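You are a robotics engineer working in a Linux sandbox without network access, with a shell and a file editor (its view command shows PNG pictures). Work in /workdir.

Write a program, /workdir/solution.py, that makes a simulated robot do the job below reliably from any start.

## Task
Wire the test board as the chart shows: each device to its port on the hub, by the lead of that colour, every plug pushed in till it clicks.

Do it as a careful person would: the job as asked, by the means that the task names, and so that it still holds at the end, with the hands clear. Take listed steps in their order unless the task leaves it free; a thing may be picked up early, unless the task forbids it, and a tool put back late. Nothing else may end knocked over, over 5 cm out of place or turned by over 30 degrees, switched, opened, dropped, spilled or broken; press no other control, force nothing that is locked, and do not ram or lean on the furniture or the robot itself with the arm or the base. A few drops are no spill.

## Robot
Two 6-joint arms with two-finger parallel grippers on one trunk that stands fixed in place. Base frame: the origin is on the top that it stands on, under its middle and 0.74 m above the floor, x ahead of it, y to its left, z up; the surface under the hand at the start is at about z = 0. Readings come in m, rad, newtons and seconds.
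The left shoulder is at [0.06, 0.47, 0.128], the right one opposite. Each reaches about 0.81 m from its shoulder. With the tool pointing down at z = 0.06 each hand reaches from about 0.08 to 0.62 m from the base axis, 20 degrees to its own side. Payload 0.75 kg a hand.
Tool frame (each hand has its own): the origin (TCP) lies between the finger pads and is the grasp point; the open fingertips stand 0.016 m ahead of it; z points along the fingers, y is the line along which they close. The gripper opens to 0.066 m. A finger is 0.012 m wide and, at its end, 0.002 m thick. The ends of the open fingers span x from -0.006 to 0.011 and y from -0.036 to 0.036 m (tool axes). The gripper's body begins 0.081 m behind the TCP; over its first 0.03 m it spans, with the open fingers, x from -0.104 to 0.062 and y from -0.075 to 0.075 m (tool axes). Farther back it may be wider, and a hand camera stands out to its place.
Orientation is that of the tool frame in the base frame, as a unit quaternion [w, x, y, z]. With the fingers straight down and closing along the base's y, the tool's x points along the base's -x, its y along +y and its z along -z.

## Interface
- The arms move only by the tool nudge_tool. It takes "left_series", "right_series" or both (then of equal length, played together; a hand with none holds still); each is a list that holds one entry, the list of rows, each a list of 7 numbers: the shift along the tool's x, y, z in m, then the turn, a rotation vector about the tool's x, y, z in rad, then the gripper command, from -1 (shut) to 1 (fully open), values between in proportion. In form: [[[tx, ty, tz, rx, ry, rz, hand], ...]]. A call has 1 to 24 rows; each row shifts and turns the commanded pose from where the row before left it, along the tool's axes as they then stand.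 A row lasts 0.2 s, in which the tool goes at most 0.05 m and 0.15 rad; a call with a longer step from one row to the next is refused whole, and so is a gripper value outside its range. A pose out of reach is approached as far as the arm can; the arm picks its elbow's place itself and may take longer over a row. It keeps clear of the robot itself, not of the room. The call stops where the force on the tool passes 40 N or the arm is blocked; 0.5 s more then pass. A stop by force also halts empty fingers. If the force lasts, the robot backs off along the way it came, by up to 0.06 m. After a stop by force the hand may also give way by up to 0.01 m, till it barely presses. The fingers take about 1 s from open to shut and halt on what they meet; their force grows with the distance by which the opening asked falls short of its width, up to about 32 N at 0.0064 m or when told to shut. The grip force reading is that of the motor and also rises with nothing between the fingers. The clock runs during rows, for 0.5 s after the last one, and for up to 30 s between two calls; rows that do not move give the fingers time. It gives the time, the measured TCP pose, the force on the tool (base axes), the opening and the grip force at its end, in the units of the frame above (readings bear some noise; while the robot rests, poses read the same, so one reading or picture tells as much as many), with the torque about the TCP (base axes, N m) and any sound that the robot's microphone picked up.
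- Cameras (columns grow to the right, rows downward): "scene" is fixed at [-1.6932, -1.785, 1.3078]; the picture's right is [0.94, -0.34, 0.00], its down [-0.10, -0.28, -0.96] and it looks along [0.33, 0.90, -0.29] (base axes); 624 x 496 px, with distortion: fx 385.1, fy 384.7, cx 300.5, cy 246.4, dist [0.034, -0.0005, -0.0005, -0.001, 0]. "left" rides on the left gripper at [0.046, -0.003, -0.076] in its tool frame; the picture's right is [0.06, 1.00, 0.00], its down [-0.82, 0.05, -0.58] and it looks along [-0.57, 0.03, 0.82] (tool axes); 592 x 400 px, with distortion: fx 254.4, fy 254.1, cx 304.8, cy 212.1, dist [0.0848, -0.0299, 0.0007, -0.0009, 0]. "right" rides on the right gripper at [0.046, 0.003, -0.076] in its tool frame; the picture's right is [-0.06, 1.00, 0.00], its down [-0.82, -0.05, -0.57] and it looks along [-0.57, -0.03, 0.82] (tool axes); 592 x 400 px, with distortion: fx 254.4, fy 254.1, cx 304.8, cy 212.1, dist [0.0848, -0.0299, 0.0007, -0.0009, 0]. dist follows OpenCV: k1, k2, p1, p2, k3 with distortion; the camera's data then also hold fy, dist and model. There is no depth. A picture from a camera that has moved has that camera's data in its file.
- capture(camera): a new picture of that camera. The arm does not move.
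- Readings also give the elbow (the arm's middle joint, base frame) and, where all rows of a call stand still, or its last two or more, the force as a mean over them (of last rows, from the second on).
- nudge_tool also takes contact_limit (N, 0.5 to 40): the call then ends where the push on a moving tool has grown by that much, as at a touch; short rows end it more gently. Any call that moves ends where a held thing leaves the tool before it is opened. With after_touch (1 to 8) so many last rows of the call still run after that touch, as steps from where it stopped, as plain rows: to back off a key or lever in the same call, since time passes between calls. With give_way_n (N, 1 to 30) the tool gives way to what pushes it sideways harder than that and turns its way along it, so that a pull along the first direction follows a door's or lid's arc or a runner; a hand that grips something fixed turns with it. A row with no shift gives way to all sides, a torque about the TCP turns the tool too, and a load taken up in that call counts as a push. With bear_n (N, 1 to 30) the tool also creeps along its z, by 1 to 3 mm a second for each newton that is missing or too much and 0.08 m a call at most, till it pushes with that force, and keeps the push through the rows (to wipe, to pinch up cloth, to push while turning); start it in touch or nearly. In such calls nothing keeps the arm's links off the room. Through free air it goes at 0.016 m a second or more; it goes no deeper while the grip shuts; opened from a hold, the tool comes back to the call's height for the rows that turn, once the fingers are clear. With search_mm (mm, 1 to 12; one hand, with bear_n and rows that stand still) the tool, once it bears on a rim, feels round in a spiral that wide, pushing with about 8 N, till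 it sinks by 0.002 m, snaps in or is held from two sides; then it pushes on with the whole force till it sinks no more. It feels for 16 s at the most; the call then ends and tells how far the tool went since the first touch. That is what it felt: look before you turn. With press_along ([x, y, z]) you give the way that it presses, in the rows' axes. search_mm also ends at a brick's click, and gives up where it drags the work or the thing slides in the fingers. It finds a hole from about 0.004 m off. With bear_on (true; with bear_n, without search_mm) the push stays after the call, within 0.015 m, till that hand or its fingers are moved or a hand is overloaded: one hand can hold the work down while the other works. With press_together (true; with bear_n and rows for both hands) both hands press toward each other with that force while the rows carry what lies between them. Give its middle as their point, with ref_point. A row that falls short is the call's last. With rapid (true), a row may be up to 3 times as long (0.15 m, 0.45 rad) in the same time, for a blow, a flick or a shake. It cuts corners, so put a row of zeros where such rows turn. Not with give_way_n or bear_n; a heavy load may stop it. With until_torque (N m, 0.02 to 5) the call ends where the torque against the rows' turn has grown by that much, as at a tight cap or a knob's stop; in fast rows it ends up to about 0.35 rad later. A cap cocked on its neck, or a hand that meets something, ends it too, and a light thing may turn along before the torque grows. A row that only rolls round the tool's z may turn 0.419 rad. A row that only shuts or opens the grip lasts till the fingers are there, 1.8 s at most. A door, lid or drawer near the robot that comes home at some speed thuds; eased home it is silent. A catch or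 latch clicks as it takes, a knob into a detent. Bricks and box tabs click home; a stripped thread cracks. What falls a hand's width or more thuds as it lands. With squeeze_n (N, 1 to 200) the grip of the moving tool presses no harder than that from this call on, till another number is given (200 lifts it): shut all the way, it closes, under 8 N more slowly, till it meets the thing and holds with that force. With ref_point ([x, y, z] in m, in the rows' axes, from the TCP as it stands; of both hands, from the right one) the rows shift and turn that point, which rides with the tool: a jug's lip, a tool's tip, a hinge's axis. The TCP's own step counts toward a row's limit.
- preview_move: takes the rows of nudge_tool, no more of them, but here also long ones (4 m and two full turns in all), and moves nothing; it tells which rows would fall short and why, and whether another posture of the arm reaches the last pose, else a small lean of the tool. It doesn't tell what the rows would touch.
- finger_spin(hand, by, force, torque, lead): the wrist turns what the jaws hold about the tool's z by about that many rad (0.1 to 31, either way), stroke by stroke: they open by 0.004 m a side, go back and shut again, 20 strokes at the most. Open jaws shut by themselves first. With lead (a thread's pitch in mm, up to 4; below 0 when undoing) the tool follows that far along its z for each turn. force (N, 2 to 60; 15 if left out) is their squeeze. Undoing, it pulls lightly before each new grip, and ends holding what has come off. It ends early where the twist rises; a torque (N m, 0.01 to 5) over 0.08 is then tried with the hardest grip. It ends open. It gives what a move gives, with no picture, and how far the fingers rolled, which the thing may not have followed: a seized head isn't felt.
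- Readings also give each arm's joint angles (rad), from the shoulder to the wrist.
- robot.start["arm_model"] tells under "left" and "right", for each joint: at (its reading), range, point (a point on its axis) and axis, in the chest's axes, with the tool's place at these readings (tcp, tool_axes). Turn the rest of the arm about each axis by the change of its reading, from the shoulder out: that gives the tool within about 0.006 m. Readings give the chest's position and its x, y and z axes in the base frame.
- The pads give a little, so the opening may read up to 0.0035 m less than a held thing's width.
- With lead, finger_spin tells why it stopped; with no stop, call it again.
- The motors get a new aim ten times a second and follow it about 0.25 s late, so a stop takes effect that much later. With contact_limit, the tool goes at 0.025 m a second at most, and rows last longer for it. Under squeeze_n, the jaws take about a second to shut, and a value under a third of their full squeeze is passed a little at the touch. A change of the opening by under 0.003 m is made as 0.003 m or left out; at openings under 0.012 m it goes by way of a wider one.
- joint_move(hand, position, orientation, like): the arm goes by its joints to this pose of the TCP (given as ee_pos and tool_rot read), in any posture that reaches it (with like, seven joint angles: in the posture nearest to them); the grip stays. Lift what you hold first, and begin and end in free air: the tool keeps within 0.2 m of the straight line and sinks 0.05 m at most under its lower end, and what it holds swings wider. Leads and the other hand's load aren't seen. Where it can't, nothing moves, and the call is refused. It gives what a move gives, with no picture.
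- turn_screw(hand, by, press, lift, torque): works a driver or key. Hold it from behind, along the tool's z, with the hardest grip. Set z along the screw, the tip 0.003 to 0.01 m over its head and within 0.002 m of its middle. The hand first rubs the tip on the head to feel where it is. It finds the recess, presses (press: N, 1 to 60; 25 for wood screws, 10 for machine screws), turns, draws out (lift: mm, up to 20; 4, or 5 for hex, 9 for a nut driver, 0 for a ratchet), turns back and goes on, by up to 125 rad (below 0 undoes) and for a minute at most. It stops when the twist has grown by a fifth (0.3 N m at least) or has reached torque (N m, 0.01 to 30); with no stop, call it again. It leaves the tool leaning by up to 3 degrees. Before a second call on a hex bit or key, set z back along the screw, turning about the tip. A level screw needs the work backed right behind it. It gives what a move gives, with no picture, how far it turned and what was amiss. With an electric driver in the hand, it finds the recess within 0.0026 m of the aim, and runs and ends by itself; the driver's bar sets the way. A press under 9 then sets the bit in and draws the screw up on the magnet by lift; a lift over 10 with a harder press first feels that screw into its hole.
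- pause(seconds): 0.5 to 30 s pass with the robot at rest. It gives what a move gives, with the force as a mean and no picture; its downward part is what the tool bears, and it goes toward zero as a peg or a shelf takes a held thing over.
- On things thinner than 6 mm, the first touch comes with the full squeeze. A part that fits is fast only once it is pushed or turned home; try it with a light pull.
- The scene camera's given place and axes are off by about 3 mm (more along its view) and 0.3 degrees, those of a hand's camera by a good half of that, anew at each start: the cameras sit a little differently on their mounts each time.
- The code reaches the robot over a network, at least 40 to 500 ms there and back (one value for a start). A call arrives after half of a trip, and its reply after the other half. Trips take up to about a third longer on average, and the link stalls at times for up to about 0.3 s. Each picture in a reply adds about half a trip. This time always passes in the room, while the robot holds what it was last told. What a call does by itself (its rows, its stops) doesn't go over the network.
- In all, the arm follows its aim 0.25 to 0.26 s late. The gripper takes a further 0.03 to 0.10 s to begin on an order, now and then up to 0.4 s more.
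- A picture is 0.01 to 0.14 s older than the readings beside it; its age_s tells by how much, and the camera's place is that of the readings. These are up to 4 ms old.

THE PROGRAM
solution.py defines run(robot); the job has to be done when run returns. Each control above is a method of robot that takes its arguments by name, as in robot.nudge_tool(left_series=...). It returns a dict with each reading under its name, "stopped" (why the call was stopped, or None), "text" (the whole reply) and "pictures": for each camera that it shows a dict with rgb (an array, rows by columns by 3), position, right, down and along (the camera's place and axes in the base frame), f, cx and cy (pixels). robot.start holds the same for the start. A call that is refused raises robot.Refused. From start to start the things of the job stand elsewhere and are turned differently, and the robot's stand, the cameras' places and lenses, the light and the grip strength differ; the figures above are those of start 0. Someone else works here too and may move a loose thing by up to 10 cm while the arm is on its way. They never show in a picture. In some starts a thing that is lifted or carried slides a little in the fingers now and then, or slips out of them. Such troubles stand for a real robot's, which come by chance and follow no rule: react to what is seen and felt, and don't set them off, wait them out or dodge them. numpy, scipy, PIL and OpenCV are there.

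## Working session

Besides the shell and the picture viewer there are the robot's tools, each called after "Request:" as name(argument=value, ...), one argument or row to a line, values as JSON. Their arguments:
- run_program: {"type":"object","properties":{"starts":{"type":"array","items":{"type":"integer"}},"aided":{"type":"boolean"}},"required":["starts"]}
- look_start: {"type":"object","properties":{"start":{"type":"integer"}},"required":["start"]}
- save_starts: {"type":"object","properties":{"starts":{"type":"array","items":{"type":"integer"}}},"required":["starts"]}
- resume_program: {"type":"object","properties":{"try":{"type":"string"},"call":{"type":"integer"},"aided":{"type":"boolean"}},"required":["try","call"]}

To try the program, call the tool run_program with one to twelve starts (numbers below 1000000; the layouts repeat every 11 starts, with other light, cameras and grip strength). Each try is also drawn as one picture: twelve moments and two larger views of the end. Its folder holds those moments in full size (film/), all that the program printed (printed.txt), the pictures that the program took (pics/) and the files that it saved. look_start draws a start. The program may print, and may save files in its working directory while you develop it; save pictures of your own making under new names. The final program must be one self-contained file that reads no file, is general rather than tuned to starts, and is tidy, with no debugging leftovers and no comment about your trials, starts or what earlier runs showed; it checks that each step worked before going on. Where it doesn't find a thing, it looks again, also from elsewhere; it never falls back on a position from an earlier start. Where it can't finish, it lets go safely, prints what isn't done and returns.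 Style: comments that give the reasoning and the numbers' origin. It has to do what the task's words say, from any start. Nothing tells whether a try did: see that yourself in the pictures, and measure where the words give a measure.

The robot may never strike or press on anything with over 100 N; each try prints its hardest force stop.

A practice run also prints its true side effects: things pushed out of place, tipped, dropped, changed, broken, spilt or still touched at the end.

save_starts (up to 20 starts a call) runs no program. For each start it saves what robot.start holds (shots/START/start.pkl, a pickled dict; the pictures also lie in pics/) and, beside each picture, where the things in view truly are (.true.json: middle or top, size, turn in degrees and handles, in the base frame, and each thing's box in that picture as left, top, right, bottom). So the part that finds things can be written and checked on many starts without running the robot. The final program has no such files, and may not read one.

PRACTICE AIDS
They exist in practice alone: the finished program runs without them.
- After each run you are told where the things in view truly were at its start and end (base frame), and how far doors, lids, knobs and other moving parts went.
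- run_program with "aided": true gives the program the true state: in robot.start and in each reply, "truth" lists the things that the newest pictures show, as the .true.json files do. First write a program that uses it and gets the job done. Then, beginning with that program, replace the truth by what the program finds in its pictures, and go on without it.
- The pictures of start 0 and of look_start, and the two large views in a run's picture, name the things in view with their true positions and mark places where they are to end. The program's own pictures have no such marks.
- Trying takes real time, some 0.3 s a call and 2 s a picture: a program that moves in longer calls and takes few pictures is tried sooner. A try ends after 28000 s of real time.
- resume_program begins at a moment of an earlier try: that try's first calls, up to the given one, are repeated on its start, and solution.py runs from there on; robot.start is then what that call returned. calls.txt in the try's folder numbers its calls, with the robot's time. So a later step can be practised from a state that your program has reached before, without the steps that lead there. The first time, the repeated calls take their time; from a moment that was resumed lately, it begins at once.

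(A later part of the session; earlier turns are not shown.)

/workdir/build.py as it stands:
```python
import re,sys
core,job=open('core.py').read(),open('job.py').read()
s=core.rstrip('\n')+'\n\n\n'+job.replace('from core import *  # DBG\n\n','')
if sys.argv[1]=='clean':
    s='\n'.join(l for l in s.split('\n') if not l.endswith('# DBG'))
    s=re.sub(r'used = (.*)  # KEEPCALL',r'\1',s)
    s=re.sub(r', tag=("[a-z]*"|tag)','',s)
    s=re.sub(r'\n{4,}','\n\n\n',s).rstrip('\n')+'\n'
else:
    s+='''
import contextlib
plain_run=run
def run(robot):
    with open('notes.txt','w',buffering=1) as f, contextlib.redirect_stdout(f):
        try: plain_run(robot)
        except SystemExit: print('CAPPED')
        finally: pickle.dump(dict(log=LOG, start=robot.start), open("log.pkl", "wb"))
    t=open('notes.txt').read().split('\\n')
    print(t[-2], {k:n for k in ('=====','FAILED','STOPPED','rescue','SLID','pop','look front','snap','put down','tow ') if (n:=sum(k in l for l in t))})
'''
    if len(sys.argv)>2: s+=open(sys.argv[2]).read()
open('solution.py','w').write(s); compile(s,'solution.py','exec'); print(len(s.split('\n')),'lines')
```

Request:
run_program(
  starts=[55,56,57,58,59,60,61,62,63,64,65],
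  aided=true,
)

```text
start 55: the program ran to its end; ended at 772 s after 387 calls; force stops 0; side effects: none; picture: runs/027_start55/film.png
truly, at the start (base frame, m): red lead middle [0.204, 0.33, 0.003]; red plug middle [0.302, 0.359, 0.007], turned -91.0 degrees; red plug middle [0.3, 0.297, 0.007], turned -91.0 degrees; yellow lead middle [0.091, 0.145, 0.003]; yellow plug middle [0.18, 0.197, 0.007], turned -77.0 degrees; yellow plug middle [0.194, 0.136, 0.007], turned -77.0 degrees; blue lead middle [0.206, 0.113, 0.003]; blue plug middle [0.3, 0.17, 0.007], turned -97.0 degrees; blue plug middle [0.292, 0.108, 0.007], turned -97.0 degrees; purple lead middle [0.117, -0.026, 0.003]; purple plug middle [0.219, -0.042, 0.007], turned -116.0 degrees; purple plug middle [0.192, -0.098, 0.007], turned -116.0 degrees; white lead middle [0.205, -0.144, 0.003]; white plug middle [0.284, -0.072, 0.007], turned -77.0 degrees; white plug middle [0.298, -0.132, 0.007], turned -77.0 degrees; orange lead middle [0.16, -0.324, 0.003]
truly, at the end (base frame, m): red lead middle [0.286, 0.19, 0.049]; red plug middle [0.329, 0.327, 0.04], turned -83.0 degrees; red plug middle [0.33, 0.119, 0.04], turned -90.0 degrees; yellow lead middle [0.249, 0.154, 0.027]; yellow plug middle [0.333, 0.252, 0.04], turned -90.0 degrees; yellow plug middle [0.333, 0.051, 0.04], turned -90.0 degrees; blue lead middle [0.246, 0.107, 0.021]; blue plug middle [0.333, 0.182, 0.04], turned -90.0 degrees; blue plug middle [0.333, 0.085, 0.04], turned -90.0 degrees; purple lead middle [0.253, -0.125, 0.026]; purple plug middle [0.333, -0.017, 0.04], turned -89.0 degrees; purple plug middle [0.333, -0.182, 0.04], turned -90.0 degrees; white lead middle [0.246, -0.165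, 0.022]; white plug middle [0.331, -0.085, 0.04], turned -90.0 degrees; white plug middle [0.331, -0.252, 0.04], turned -90.0 degrees; orange lead middle [0.256, -0.227, 0.02]
All leads are plugged in as the chart shows. {'=====': 14, 'FAILED': 1, 'rescue': 1, 'look front': 12, 'snap': 12, 'put down': 1}

start 56: the program ran to its end; ended at 2540 s after 1358 calls; force stops 0; side effects: none; picture: runs/027_start56/film.png
truly, at the start (base frame, m): red lead middle [0.053, 0.274, 0.003]; purple lead middle [0.123, -0.039, 0.003]; purple plug middle [0.218, -0.079, 0.007], turned -95.0 degrees; white lead middle [0.052, -0.21, 0.003]; white plug middle [0.15, -0.184, 0.007], turned -93.0 degrees; white plug middle [0.147, -0.246, 0.007], turned -93.0 degrees; wiring chart middle [0.515, -0.134, 0.133], turned -91.0 degrees
truly, at the end (base frame, m): red lead middle [0.2, 0.226, 0.027]; red plug middle [0.281, 0.33, 0.04], turned -89.0 degrees; yellow lead middle [0.198, 0.152, 0.028]; yellow plug middle [0.283, 0.252, 0.04], turned -90.0 degrees; blue lead middle [0.209, 0.099, 0.023]; blue plug middle [0.283, 0.182, 0.04], turned -90.0 degrees; purple lead middle [0.176, -0.126, 0.02]; white lead middle [0.196, -0.178, 0.019]; white plug middle [0.28, -0.253, 0.04], turned -86.0 degrees; orange lead middle [0.19, -0.211, 0.023]; orange plug middle [0.18, -0.297, 0.017], turned 51.0 degrees; wiring chart middle [0.515, -0.134, 0.133], turned -91.0 degrees
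CAPPED {'=====': 35, 'FAILED': 6, 'STOPPED': 52, 'rescue': 5, 'SLID': 1, 'pop': 1, 'look front': 37, 'snap': 12, 'put down': 18, 'tow ': 1}

start 57: the program ran to its end; ended at 1682 s after 855 calls; force stops 0; side effects: none; picture: runs/027_start57/film.png
truly, at the start (base frame, m): red plug middle [0.258, 0.374, 0.007], turned -77.0 degrees; red plug middle [0.277, 0.314, 0.007], turned -81.0 degrees; yellow lead middle [0.166, 0.284, 0.004]; yellow plug middle [0.267, 0.255, 0.007], turned -119.0 degrees; yellow plug middle [0.231, 0.208, 0.007], turned -122.0 degrees; blue lead middle [0.242, 0.178, 0.003]; blue plug middle [0.344, 0.213, 0.007], turned -116.0 degrees; blue plug middle [0.317, 0.157, 0.007], turned -116.0 degrees; purple lead middle [0.205, -0.047, 0.003]; purple plug middle [0.3, -0.007, 0.007], turned -85.0 degrees; purple plug middle [0.305, -0.069, 0.007], turned -85.0 degrees; white lead middle [0.174, -0.128, 0.003]; white plug middle [0.273, -0.105, 0.007], turned -94.0 degrees; white plug middle [0.268, -0.167, 0.007], turned -94.0 degrees; orange lead middle [0.185, -0.228, 0.003]; orange plug middle [0.285, -0.248, 0.007], turned -119.0 degrees
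truly, at the end (base frame, m): red lead middle [0.301, 0.275, 0.027]; red plug middle [0.381, 0.38, 0.04], turned -90.0 degrees; yellow lead middle [0.299, 0.202, 0.024]; yellow plug middle [0.383, 0.302, 0.04], turned -90.0 degrees; blue lead middle [0.302, 0.15, 0.022]; blue plug middle [0.383, 0.232, 0.04], turned -90.0 degrees; purple lead middle [0.298, -0.039, 0.024]; purple plug middle [0.383, 0.032, 0.04], turned -88.0 degrees; purple plug middle [0.383, -0.132, 0.04], turned -91.0 degrees; white lead middle [0.288, -0.159, 0.022]; white plug middle [0.287, -0.029, 0.01], turned -54.0 degrees; white plug middle [0.381, -0.202, 0.04], turned -90.0 degrees; orange lead middle [0.315, -0.15, 0.033]; orange plug middle [0.379, -0.07, 0.04], turned -89.0 degrees; orange plug middle [0.38, -0.273, 0.04], turned -92.0 degrees
Not done: the white lead is not home in socket USB {'=====': 29, 'FAILED': 2, 'STOPPED': 28, 'rescue': 4, 'SLID': 1, 'pop': 2, 'look front': 31, 'snap': 15, 'put down': 12}

start 58: the program ran to its end; ended at 884 s after 480 calls; force stops 0; side effects: none; picture: runs/027_start58/film.png
truly, at the start (base frame, m): yellow lead middle [0.13, 0.079, 0.003]; yellow plug middle [0.22, 0.131, 0.007], turned -77.0 degrees; yellow plug middle [0.233, 0.07, 0.007], turned -77.0 degrees; blue lead middle [0.121, -0.022, 0.003]; blue plug middle [0.215, 0.02, 0.007], turned -83.0 degrees; blue plug middle [0.223, -0.041, 0.007], turned -83.0 degrees; purple lead middle [0.125, -0.117, 0.003]; purple plug middle [0.228, -0.123, 0.007], turned -111.0 degrees; purple plug middle [0.206, -0.181, 0.007], turned -111.0 degrees; white lead middle [0.137, -0.307, 0.003]; white plug middle [0.231, -0.282, 0.007], turned -93.0 degrees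; white plug middle [0.228, -0.344, 0.007], turned -93.0 degrees; orange lead middle [-0.026, -0.318, 0.003]; orange plug middle [0.069, -0.352, 0.007], turned -92.0 degrees; wiring chart middle [0.522, -0.162, 0.133], turned -89.0 degrees
truly, at the end (base frame, m): red lead middle [0.203, 0.132, 0.032]; red plug middle [0.281, 0.23, 0.04], turned -89.0 degrees; yellow lead middle [0.231, 0.047, 0.036]; yellow plug middle [0.283, 0.152, 0.04], turned -90.0 degrees; yellow plug middle [0.282, -0.048, 0.039], turned -93.0 degrees; blue lead middle [0.188, 0.03, 0.022]; blue plug middle [0.283, 0.082, 0.04], turned -90.0 degrees; blue plug middle [0.283, -0.015, 0.04], turned -90.0 degrees; purple lead middle [0.194, -0.192, 0.023]; purple plug middle [0.283, -0.117, 0.04], turned -90.0 degrees; purple plug middle [0.283, -0.282, 0.04], turned -92.0 degrees; white lead middle [0.198, -0.284, 0.022]; white plug middle [0.281, -0.185, 0.04], turned -90.0 degrees; white plug middle [0.281, -0.352, 0.04], turned -90.0 degrees; orange lead middle [0.201, -0.309, 0.025]; orange plug middle [0.281, -0.219, 0.04], turned -90.0 degrees
All leads are plugged in as the chart shows. {'=====': 13, 'STOPPED': 1, 'look front': 12, 'snap': 12, 'put down': 1, 'tow ': 1}

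start 59: the program ran to its end; ended at 1012 s after 423 calls; force stops 0; side effects: none; picture: runs/027_start59/film.png
truly, at the start (base frame, m): red lead middle [0.355, 0.307, 0.003]; red plug middle [0.456, 0.321, 0.007], turned -100.0 degrees; red plug middle [0.445, 0.26, 0.007], turned -100.0 degrees; yellow lead middle [0.255, 0.152, 0.003]; yellow plug middle [0.356, 0.175, 0.007], turned -95.0 degrees; yellow plug middle [0.351, 0.113, 0.007], turned -95.0 degrees; blue lead middle [0.249, -0.014, 0.004]; blue plug middle [0.348, 0.014, 0.007], turned -92.0 degrees; blue plug middle [0.347, -0.048, 0.007], turned -92.0 degrees; purple lead middle [0.35, -0.038, 0.003]; purple plug middle [0.448, -0.005, 0.007], turned -89.0 degrees; purple plug middle [0.449, -0.067, 0.007], turned -89.0 degrees; white lead middle [0.263, -0.172, 0.003]; white plug middle [0.361, -0.198, 0.007], turned -123.0 degrees; white plug middle [0.328, -0.25, 0.007], turned -123.0 degrees; orange lead middle [0.281, -0.373, 0.003]
truly, at the end (base frame, m): red lead middle [0.4, 0.175, 0.025]; red plug middle [0.481, 0.28, 0.04], turned -89.0 degrees; yellow lead middle [0.399, 0.102, 0.024]; yellow plug middle [0.483, 0.202, 0.04], turned -90.0 degrees; blue lead middle [0.388, 0.084, 0.021]; blue plug middle [0.483, 0.132, 0.04], turned -90.0 degrees; purple lead middle [0.393, -0.149, 0.023]; purple plug middle [0.483, -0.067, 0.04], turned -90.0 degrees; purple plug middle [0.483, -0.232, 0.04], turned -90.0 degrees; white lead middle [0.393, -0.219, 0.021]; white plug middle [0.48, -0.135, 0.04], turned -89.0 degrees; white plug middle [0.481, -0.302, 0.04], turned -90.0 degrees; orange lead middle [0.4, -0.271, 0.022]; orange plug middle [0.481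, -0.169, 0.04], turned -89.0 degrees; orange plug middle [0.481, -0.374, 0.04], turned -90.0 degrees
All leads are plugged in as the chart shows. {'=====': 17, 'rescue': 5, 'look front': 12, 'snap': 12, 'put down': 5}

start 60: the program ran to its end; ended at 649 s after 331 calls; force stops 0; side effects: none; picture: runs/027_start60/film.png
truly, at the start (base frame, m): red lead middle [0.137, 0.321, 0.003]; red plug middle [0.221, 0.378, 0.007], turned -74.0 degrees; red plug middle [0.238, 0.318, 0.007], turned -74.0 degrees; yellow lead middle [0.158, 0.205, 0.003]; yellow plug middle [0.25, 0.251, 0.007], turned -81.0 degrees; yellow plug middle [0.26, 0.19, 0.007], turned -81.0 degrees; blue lead middle [0.155, 0.083, 0.003]; blue plug middle [0.25, 0.121, 0.007], turned -85.0 degrees; blue plug middle [0.255, 0.059, 0.007], turned -85.0 degrees; purple lead middle [0.12, -0.039, 0.003]; purple plug middle [0.219, -0.011, 0.007], turned -92.0 degrees; purple plug middle [0.218, -0.073, 0.007], turned -92.0 degrees; white lead middle [0.155, -0.172, 0.003]; white plug middle [0.245, -0.123, 0.007], turned -79.0 degrees; white plug middle [0.256, -0.184, 0.007], turned -79.0 degrees; orange lead middle [0.137, -0.288, 0.003]
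truly, at the end (base frame, m): red lead middle [0.251, 0.275, 0.024]; red plug middle [0.331, 0.38, 0.04], turned -89.0 degrees; red plug middle [0.331, 0.169, 0.04], turned -90.0 degrees; yellow lead middle [0.25, 0.202, 0.022]; yellow plug middle [0.333, 0.302, 0.04], turned -90.0 degrees; yellow plug middle [0.333, 0.101, 0.04], turned -90.0 degrees; blue lead middle [0.237, 0.184, 0.023]; blue plug middle [0.333, 0.232, 0.04], turned -90.0 degrees; blue plug middle [0.333, 0.135, 0.04], turned -90.0 degrees; purple lead middle [0.243, -0.046, 0.026]; purple plug middle [0.333, 0.033, 0.04], turned -90.0 degrees; purple plug middle [0.333, -0.132, 0.04], turned -90.0 degrees; white lead middle [0.244, -0.118, 0.022]; white plug middle [0.331, -0.035, 0.04], turned -90.0 degrees; white plug middle [0.331, -0.202, 0.04], turned -90.0 degrees; orange lead middle [0.249, -0.171, 0.026]
All leads are plugged in as the chart shows. {'=====': 13, 'rescue': 1, 'look front': 12, 'snap': 12, 'put down': 1}

start 61: the program ran to its end; ended at 706 s after 340 calls; force stops 0; side effects: none; picture: runs/027_start61/film.png
truly, at the start (base frame, m): red lead middle [0.341, 0.274, 0.003]; red plug middle [0.428, 0.326, 0.007], turned -77.0 degrees; red plug middle [0.443, 0.266, 0.007], turned -77.0 degrees; yellow lead middle [0.338, 0.165, 0.003]; yellow plug middle [0.441, 0.179, 0.007], turned -100.0 degrees; yellow plug middle [0.43, 0.118, 0.007], turned -100.0 degrees; blue lead middle [0.333, -0.015, 0.003]; blue plug middle [0.411, 0.054, 0.007], turned -66.0 degrees; blue plug middle [0.436, -0.003, 0.007], turned -66.0 degrees; purple lead middle [0.268, -0.125, 0.003]; purple plug middle [0.367, -0.097, 0.007], turned -92.0 degrees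; purple plug middle [0.365, -0.159, 0.007], turned -92.0 degrees; white lead middle [0.332, -0.198, 0.003]; white plug middle [0.437, -0.202, 0.007], turned -117.0 degrees; white plug middle [0.409, -0.258, 0.007], turned -117.0 degrees; orange lead middle [0.311, -0.382, 0.003]
truly, at the end (base frame, m): red lead middle [0.401, 0.175, 0.026]; red plug middle [0.481, 0.28, 0.04], turned -90.0 degrees; yellow lead middle [0.399, 0.103, 0.022]; yellow plug middle [0.483, 0.202, 0.04], turned -90.0 degrees; blue lead middle [0.422, 0.05, 0.042]; blue plug middle [0.482, 0.131, 0.04], turned -87.0 degrees; purple lead middle [0.392, -0.149, 0.026]; purple plug middle [0.483, -0.232, 0.04], turned -90.0 degrees; white lead middle [0.397, -0.232, 0.023]; white plug middle [0.481, -0.135, 0.04], turned -90.0 degrees; white plug middle [0.481, -0.302, 0.04], turned -90.0 degrees; orange lead middle [0.4, -0.264, 0.026]; orange plug middle [0.481, -0.374, 0.04], turned -91.0 degrees
All leads are plugged in as the chart shows. {'=====': 12, 'look front': 12, 'snap': 12}

start 62: the program ran to its end; ended at 1840 s after 935 calls; force stops 0; side effects: none; picture: runs/027_start62/film.png
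truly, at the start (base frame, m): blue plug middle [0.236, 0.083, 0.007], turned -91.0 degrees; blue plug middle [0.236, 0.021, 0.007], turned -91.0 degrees; purple lead middle [0.187, -0.055, 0.003]; purple plug middle [0.287, -0.029, 0.007], turned -93.0 degrees; purple plug middle [0.284, -0.091, 0.007], turned -93.0 degrees; white lead middle [0.081, -0.233, 0.003]; orange lead middle [0.127, -0.245, 0.004]; orange plug middle [0.225, -0.268, 0.007], turned -121.0 degrees; orange plug middle [0.194, -0.322, 0.007], turned -121.0 degrees; wiring chart middle [0.565, -0.016, 0.133], turned -90.0 degrees
truly, at the end (base frame, m): red lead middle [0.251, 0.225, 0.028]; red plug middle [0.331, 0.33, 0.04], turned -90.0 degrees; yellow lead middle [0.249, 0.152, 0.022]; yellow plug middle [0.333, 0.252, 0.04], turned -90.0 degrees; blue plug middle [0.333, 0.182, 0.04], turned -90.0 degrees; purple lead middle [0.244, -0.099, 0.02]; purple plug middle [0.333, -0.182, 0.04], turned -90.0 degrees; white lead middle [0.235, -0.165, 0.021]; white plug middle [0.226, -0.229, 0.012], turned -22.0 degrees; white plug middle [0.331, -0.086, 0.04], turned -88.0 degrees; orange lead middle [0.25, -0.224, 0.021]; orange plug middle [0.331, -0.12, 0.04], turned -86.0 degrees; orange plug middle [0.331, -0.323, 0.04], turned -94.0 degrees
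Not done: the white lead is not home in socket camera {'=====': 34, 'FAILED': 6, 'rescue': 8, 'SLID': 2, 'look front': 32, 'snap': 11, 'put down': 17}

start 63: the program ran to its end; ended at 674 s after 292 calls; force stops 0; side effects: none; picture: runs/027_start63/film.png
truly, at the start (base frame, m): red lead middle [0.253, 0.33, 0.003]; red plug middle [0.353, 0.346, 0.007], turned -99.0 degrees; red plug middle [0.344, 0.284, 0.007], turned -99.0 degrees; yellow plug middle [0.248, 0.199, 0.007], turned -109.0 degrees; yellow plug middle [0.227, 0.14, 0.007], turned -109.0 degrees; blue lead middle [0.195, 0.042, 0.003]; blue plug middle [0.295, 0.068, 0.007], turned -93.0 degrees; blue plug middle [0.292, 0.006, 0.007], turned -92.0 degrees; purple lead middle [0.228, -0.052, 0.003]; purple plug middle [0.331, -0.041, 0.007], turned -102.0 degrees; purple plug middle [0.318, -0.102, 0.007], turned -102.0 degrees; white lead middle [0.142, -0.172, 0.003]; orange lead middle [0.23, -0.228, 0.003]; orange plug middle [0.336, -0.212, 0.007], turned -121.0 degrees; orange plug middle [0.304, -0.265, 0.007], turned -121.0 degrees; wiring chart middle [0.641, 0.041, 0.133], turned -90.0 degrees
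truly, at the end (base frame, m): red lead middle [0.3, 0.225, 0.027]; red plug middle [0.381, 0.33, 0.04], turned -90.0 degrees; yellow lead middle [0.299, 0.152, 0.022]; yellow plug middle [0.383, 0.252, 0.04], turned -90.0 degrees; blue plug middle [0.383, 0.182, 0.04], turned -90.0 degrees; purple lead middle [0.294, -0.099, 0.02]; white lead middle [0.293, -0.168, 0.024]; white plug middle [0.381, -0.085, 0.04], turned -90.0 degrees; orange lead middle [0.303, -0.23, 0.024]; orange plug middle [0.381, -0.119, 0.04], turned -90.0 degrees; orange plug middle [0.381, -0.324, 0.04], turned -90.0 degrees
All leads are plugged in as the chart shows. {'=====': 12, 'look front': 12, 'snap': 12}

start 64: the program ran to its end; ended at 837 s after 405 calls; force stops 0; side effects: none; picture: runs/027_start64/film.png
truly, at the start (base frame, m): red lead middle [0.283, 0.356, 0.003]; red plug middle [0.376, 0.397, 0.007], turned -85.0 degrees; red plug middle [0.382, 0.335, 0.007], turned -84.0 degrees; yellow lead middle [0.226, 0.167, 0.003]; yellow plug middle [0.327, 0.19, 0.007], turned -95.0 degrees; yellow plug middle [0.322, 0.128, 0.007], turned -95.0 degrees; blue lead middle [0.298, 0.151, 0.004]; blue plug middle [0.401, 0.165, 0.007], turned -101.0 degrees; blue plug middle [0.389, 0.104, 0.007], turned -101.0 degrees; purple lead middle [0.234, -0.038, 0.003]; purple plug middle [0.337, -0.03, 0.007], turned -103.0 degrees; purple plug middle [0.324, -0.09, 0.007], turned -103.0 degrees; white lead middle [0.252, -0.212, 0.003]; white plug middle [0.339, -0.16, 0.007], turned -77.0 degrees; white plug middle [0.353, -0.22, 0.007], turned -77.0 degrees; orange lead middle [0.303, -0.396, 0.003]
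truly, at the end (base frame, m): red lead middle [0.351, 0.227, 0.026]; red plug middle [0.431, 0.33, 0.04], turned -90.0 degrees; red plug middle [0.431, 0.119, 0.04], turned -91.0 degrees; yellow lead middle [0.35, 0.151, 0.023]; yellow plug middle [0.433, 0.252, 0.04], turned -90.0 degrees; yellow plug middle [0.433, 0.051, 0.04], turned -90.0 degrees; blue lead middle [0.338, 0.132, 0.019]; blue plug middle [0.433, 0.182, 0.04], turned -90.0 degrees; blue plug middle [0.433, 0.085, 0.04], turned -90.0 degrees; purple lead middle [0.348, -0.087, 0.049]; purple plug middle [0.433, -0.017, 0.04], turned -90.0 degrees; purple plug middle [0.433, -0.182, 0.04], turned -92.0 degrees; white lead middle [0.344, -0.169, 0.02]; white plug middle [0.431, -0.085, 0.04], turned -90.0 degrees; white plug middle [0.431, -0.252, 0.04], turned -90.0 degrees; orange lead middle [0.355, -0.202, 0.032]
All leads are plugged in as the chart shows. {'=====': 14, 'FAILED': 1, 'look front': 14, 'snap': 12, 'put down': 1}

start 65: the program ran to its end; ended at 966 s after 447 calls; force stops 1, the hardest at 42 N; side effects: none; picture: runs/027_start65/film.png
truly, at the start (base frame, m): red lead middle [0.205, 0.238, 0.003]; red plug middle [0.306, 0.247, 0.007], turned -103.0 degrees; red plug middle [0.293, 0.187, 0.007], turned -103.0 degrees; yellow lead middle [0.191, 0.107, 0.003]; yellow plug middle [0.293, 0.125, 0.007], turned -97.0 degrees; yellow plug middle [0.285, 0.063, 0.007], turned -97.0 degrees; blue lead middle [0.17, -0.009, 0.003]; blue plug middle [0.27, 0.018, 0.007], turned -92.0 degrees; blue plug middle [0.267, -0.044, 0.007], turned -92.0 degrees; purple lead middle [0.222, -0.128, 0.003]; purple plug middle [0.317, -0.089, 0.007],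 turned -86.0 degrees; purple plug middle [0.322, -0.151, 0.007], turned -85.0 degrees; white lead middle [0.259, -0.257, 0.003]; white plug middle [0.357, -0.23, 0.007], turned -93.0 degrees; white plug middle [0.354, -0.292, 0.007], turned -93.0 degrees; orange lead middle [0.267, -0.513, 0.003]
truly, at the end (base frame, m): red lead middle [0.301, 0.125, 0.024]; red plug middle [0.381, 0.23, 0.04], turned -90.0 degrees; yellow lead middle [0.3, 0.052, 0.021]; yellow plug middle [0.383, 0.152, 0.04], turned -90.0 degrees; blue plug middle [0.383, 0.082, 0.04], turned -90.0 degrees; purple lead middle [0.325, -0.238, 0.043]; purple plug middle [0.383, -0.282, 0.04], turned -90.0 degrees; white lead middle [0.295, -0.27, 0.018]; white plug middle [0.381, -0.185, 0.04], turned -89.0 degrees; white plug middle [0.381, -0.351, 0.04], turned -91.0 degrees; orange lead middle [0.298, -0.321, 0.031]; orange plug middle [0.381, -0.219, 0.04], turned -89.0 degrees; orange plug middle [0.381, -0.424, 0.04], turned -90.0 degrees
All leads are plugged in as the chart shows. {'=====': 17, 'FAILED': 1, 'STOPPED': 1, 'rescue': 3, 'pop': 2, 'look front': 14, 'snap': 14, 'put down': 2}
```

```bash
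cd /workdir && ls && wc -l core.py job.py build.py && ls runs | tail -30 && cat nt.sh
```

```text
__pycache__
act.py
astcmp.py
ba2.pkl
ba2.py
bposes.pkl
build.py
c1.py
c2.py
c3.py
c4.py
cal.pkl
cam.py
col.pkl
col1.py
col2.py
core.py
dbg1.py
dev.py
dev_solution.py
ds.py
ds_013_start4.pkl
ds_013_start6.pkl
ds_013_start9.pkl
ds_014_start0.pkl
ds_014_start1.pkl
ds_014_start2.pkl
ds_014_start3.pkl
e1.py
e2.py
e3.py
e4.py
e5.py
e6.py
eq.py
eq2.py
ev.py
f1.py
f2.py
geo.py
h1.py
h2.py
h3.py
hf.py
hs.py
hs2.py
hs3.py
job.py
k1.py
k2.py
k3.py
k4.py
k5.py
k6.py
kin.py
lay.py
layouts.pkl
nt.sh
old
ortho.png
ortho.py
ov.py
pics
plane.pkl
plugobs.pkl
r1.py
runs
s1.py
s2.py
s3.py
s4.py
s5.py
s6.py
sfm.pkl
sfm.py
sfm_tr.py
shots
solution.py
st.py
start0
t1.py
t2.py
t3.py
t4.py
tr.py
tracks.pkl
v
vw.py
  842 core.py
  872 job.py
   22 build.py
 1736 total
024_start22
024_start24
024_start27
024_start34
024_start36
024_start41
025_start3
026_start36
026_start44
026_start45
026_start46
026_start47
026_start48
026_start49
026_start50
026_start51
026_start52
026_start53
026_start54
027_start55
027_start56
027_start57
027_start58
027_start59
027_start60
027_start61
027_start62
027_start63
027_start64
027_start65
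#!/bin/bash
# nt.sh RUN FROM TO [regex of lines to drop]
awk -v a=$2 -v b=$3 '$1>=a && $1<=b' runs/$1/notes.txt | grep -v -E "${4:-push|settled|eased|HEARD|chart|^[0-9]+ +\[|stands}" | sed 's/  */ /g; s/\[ /[/g; s/np.float64//g' | cut -c1-${5:-150}
```

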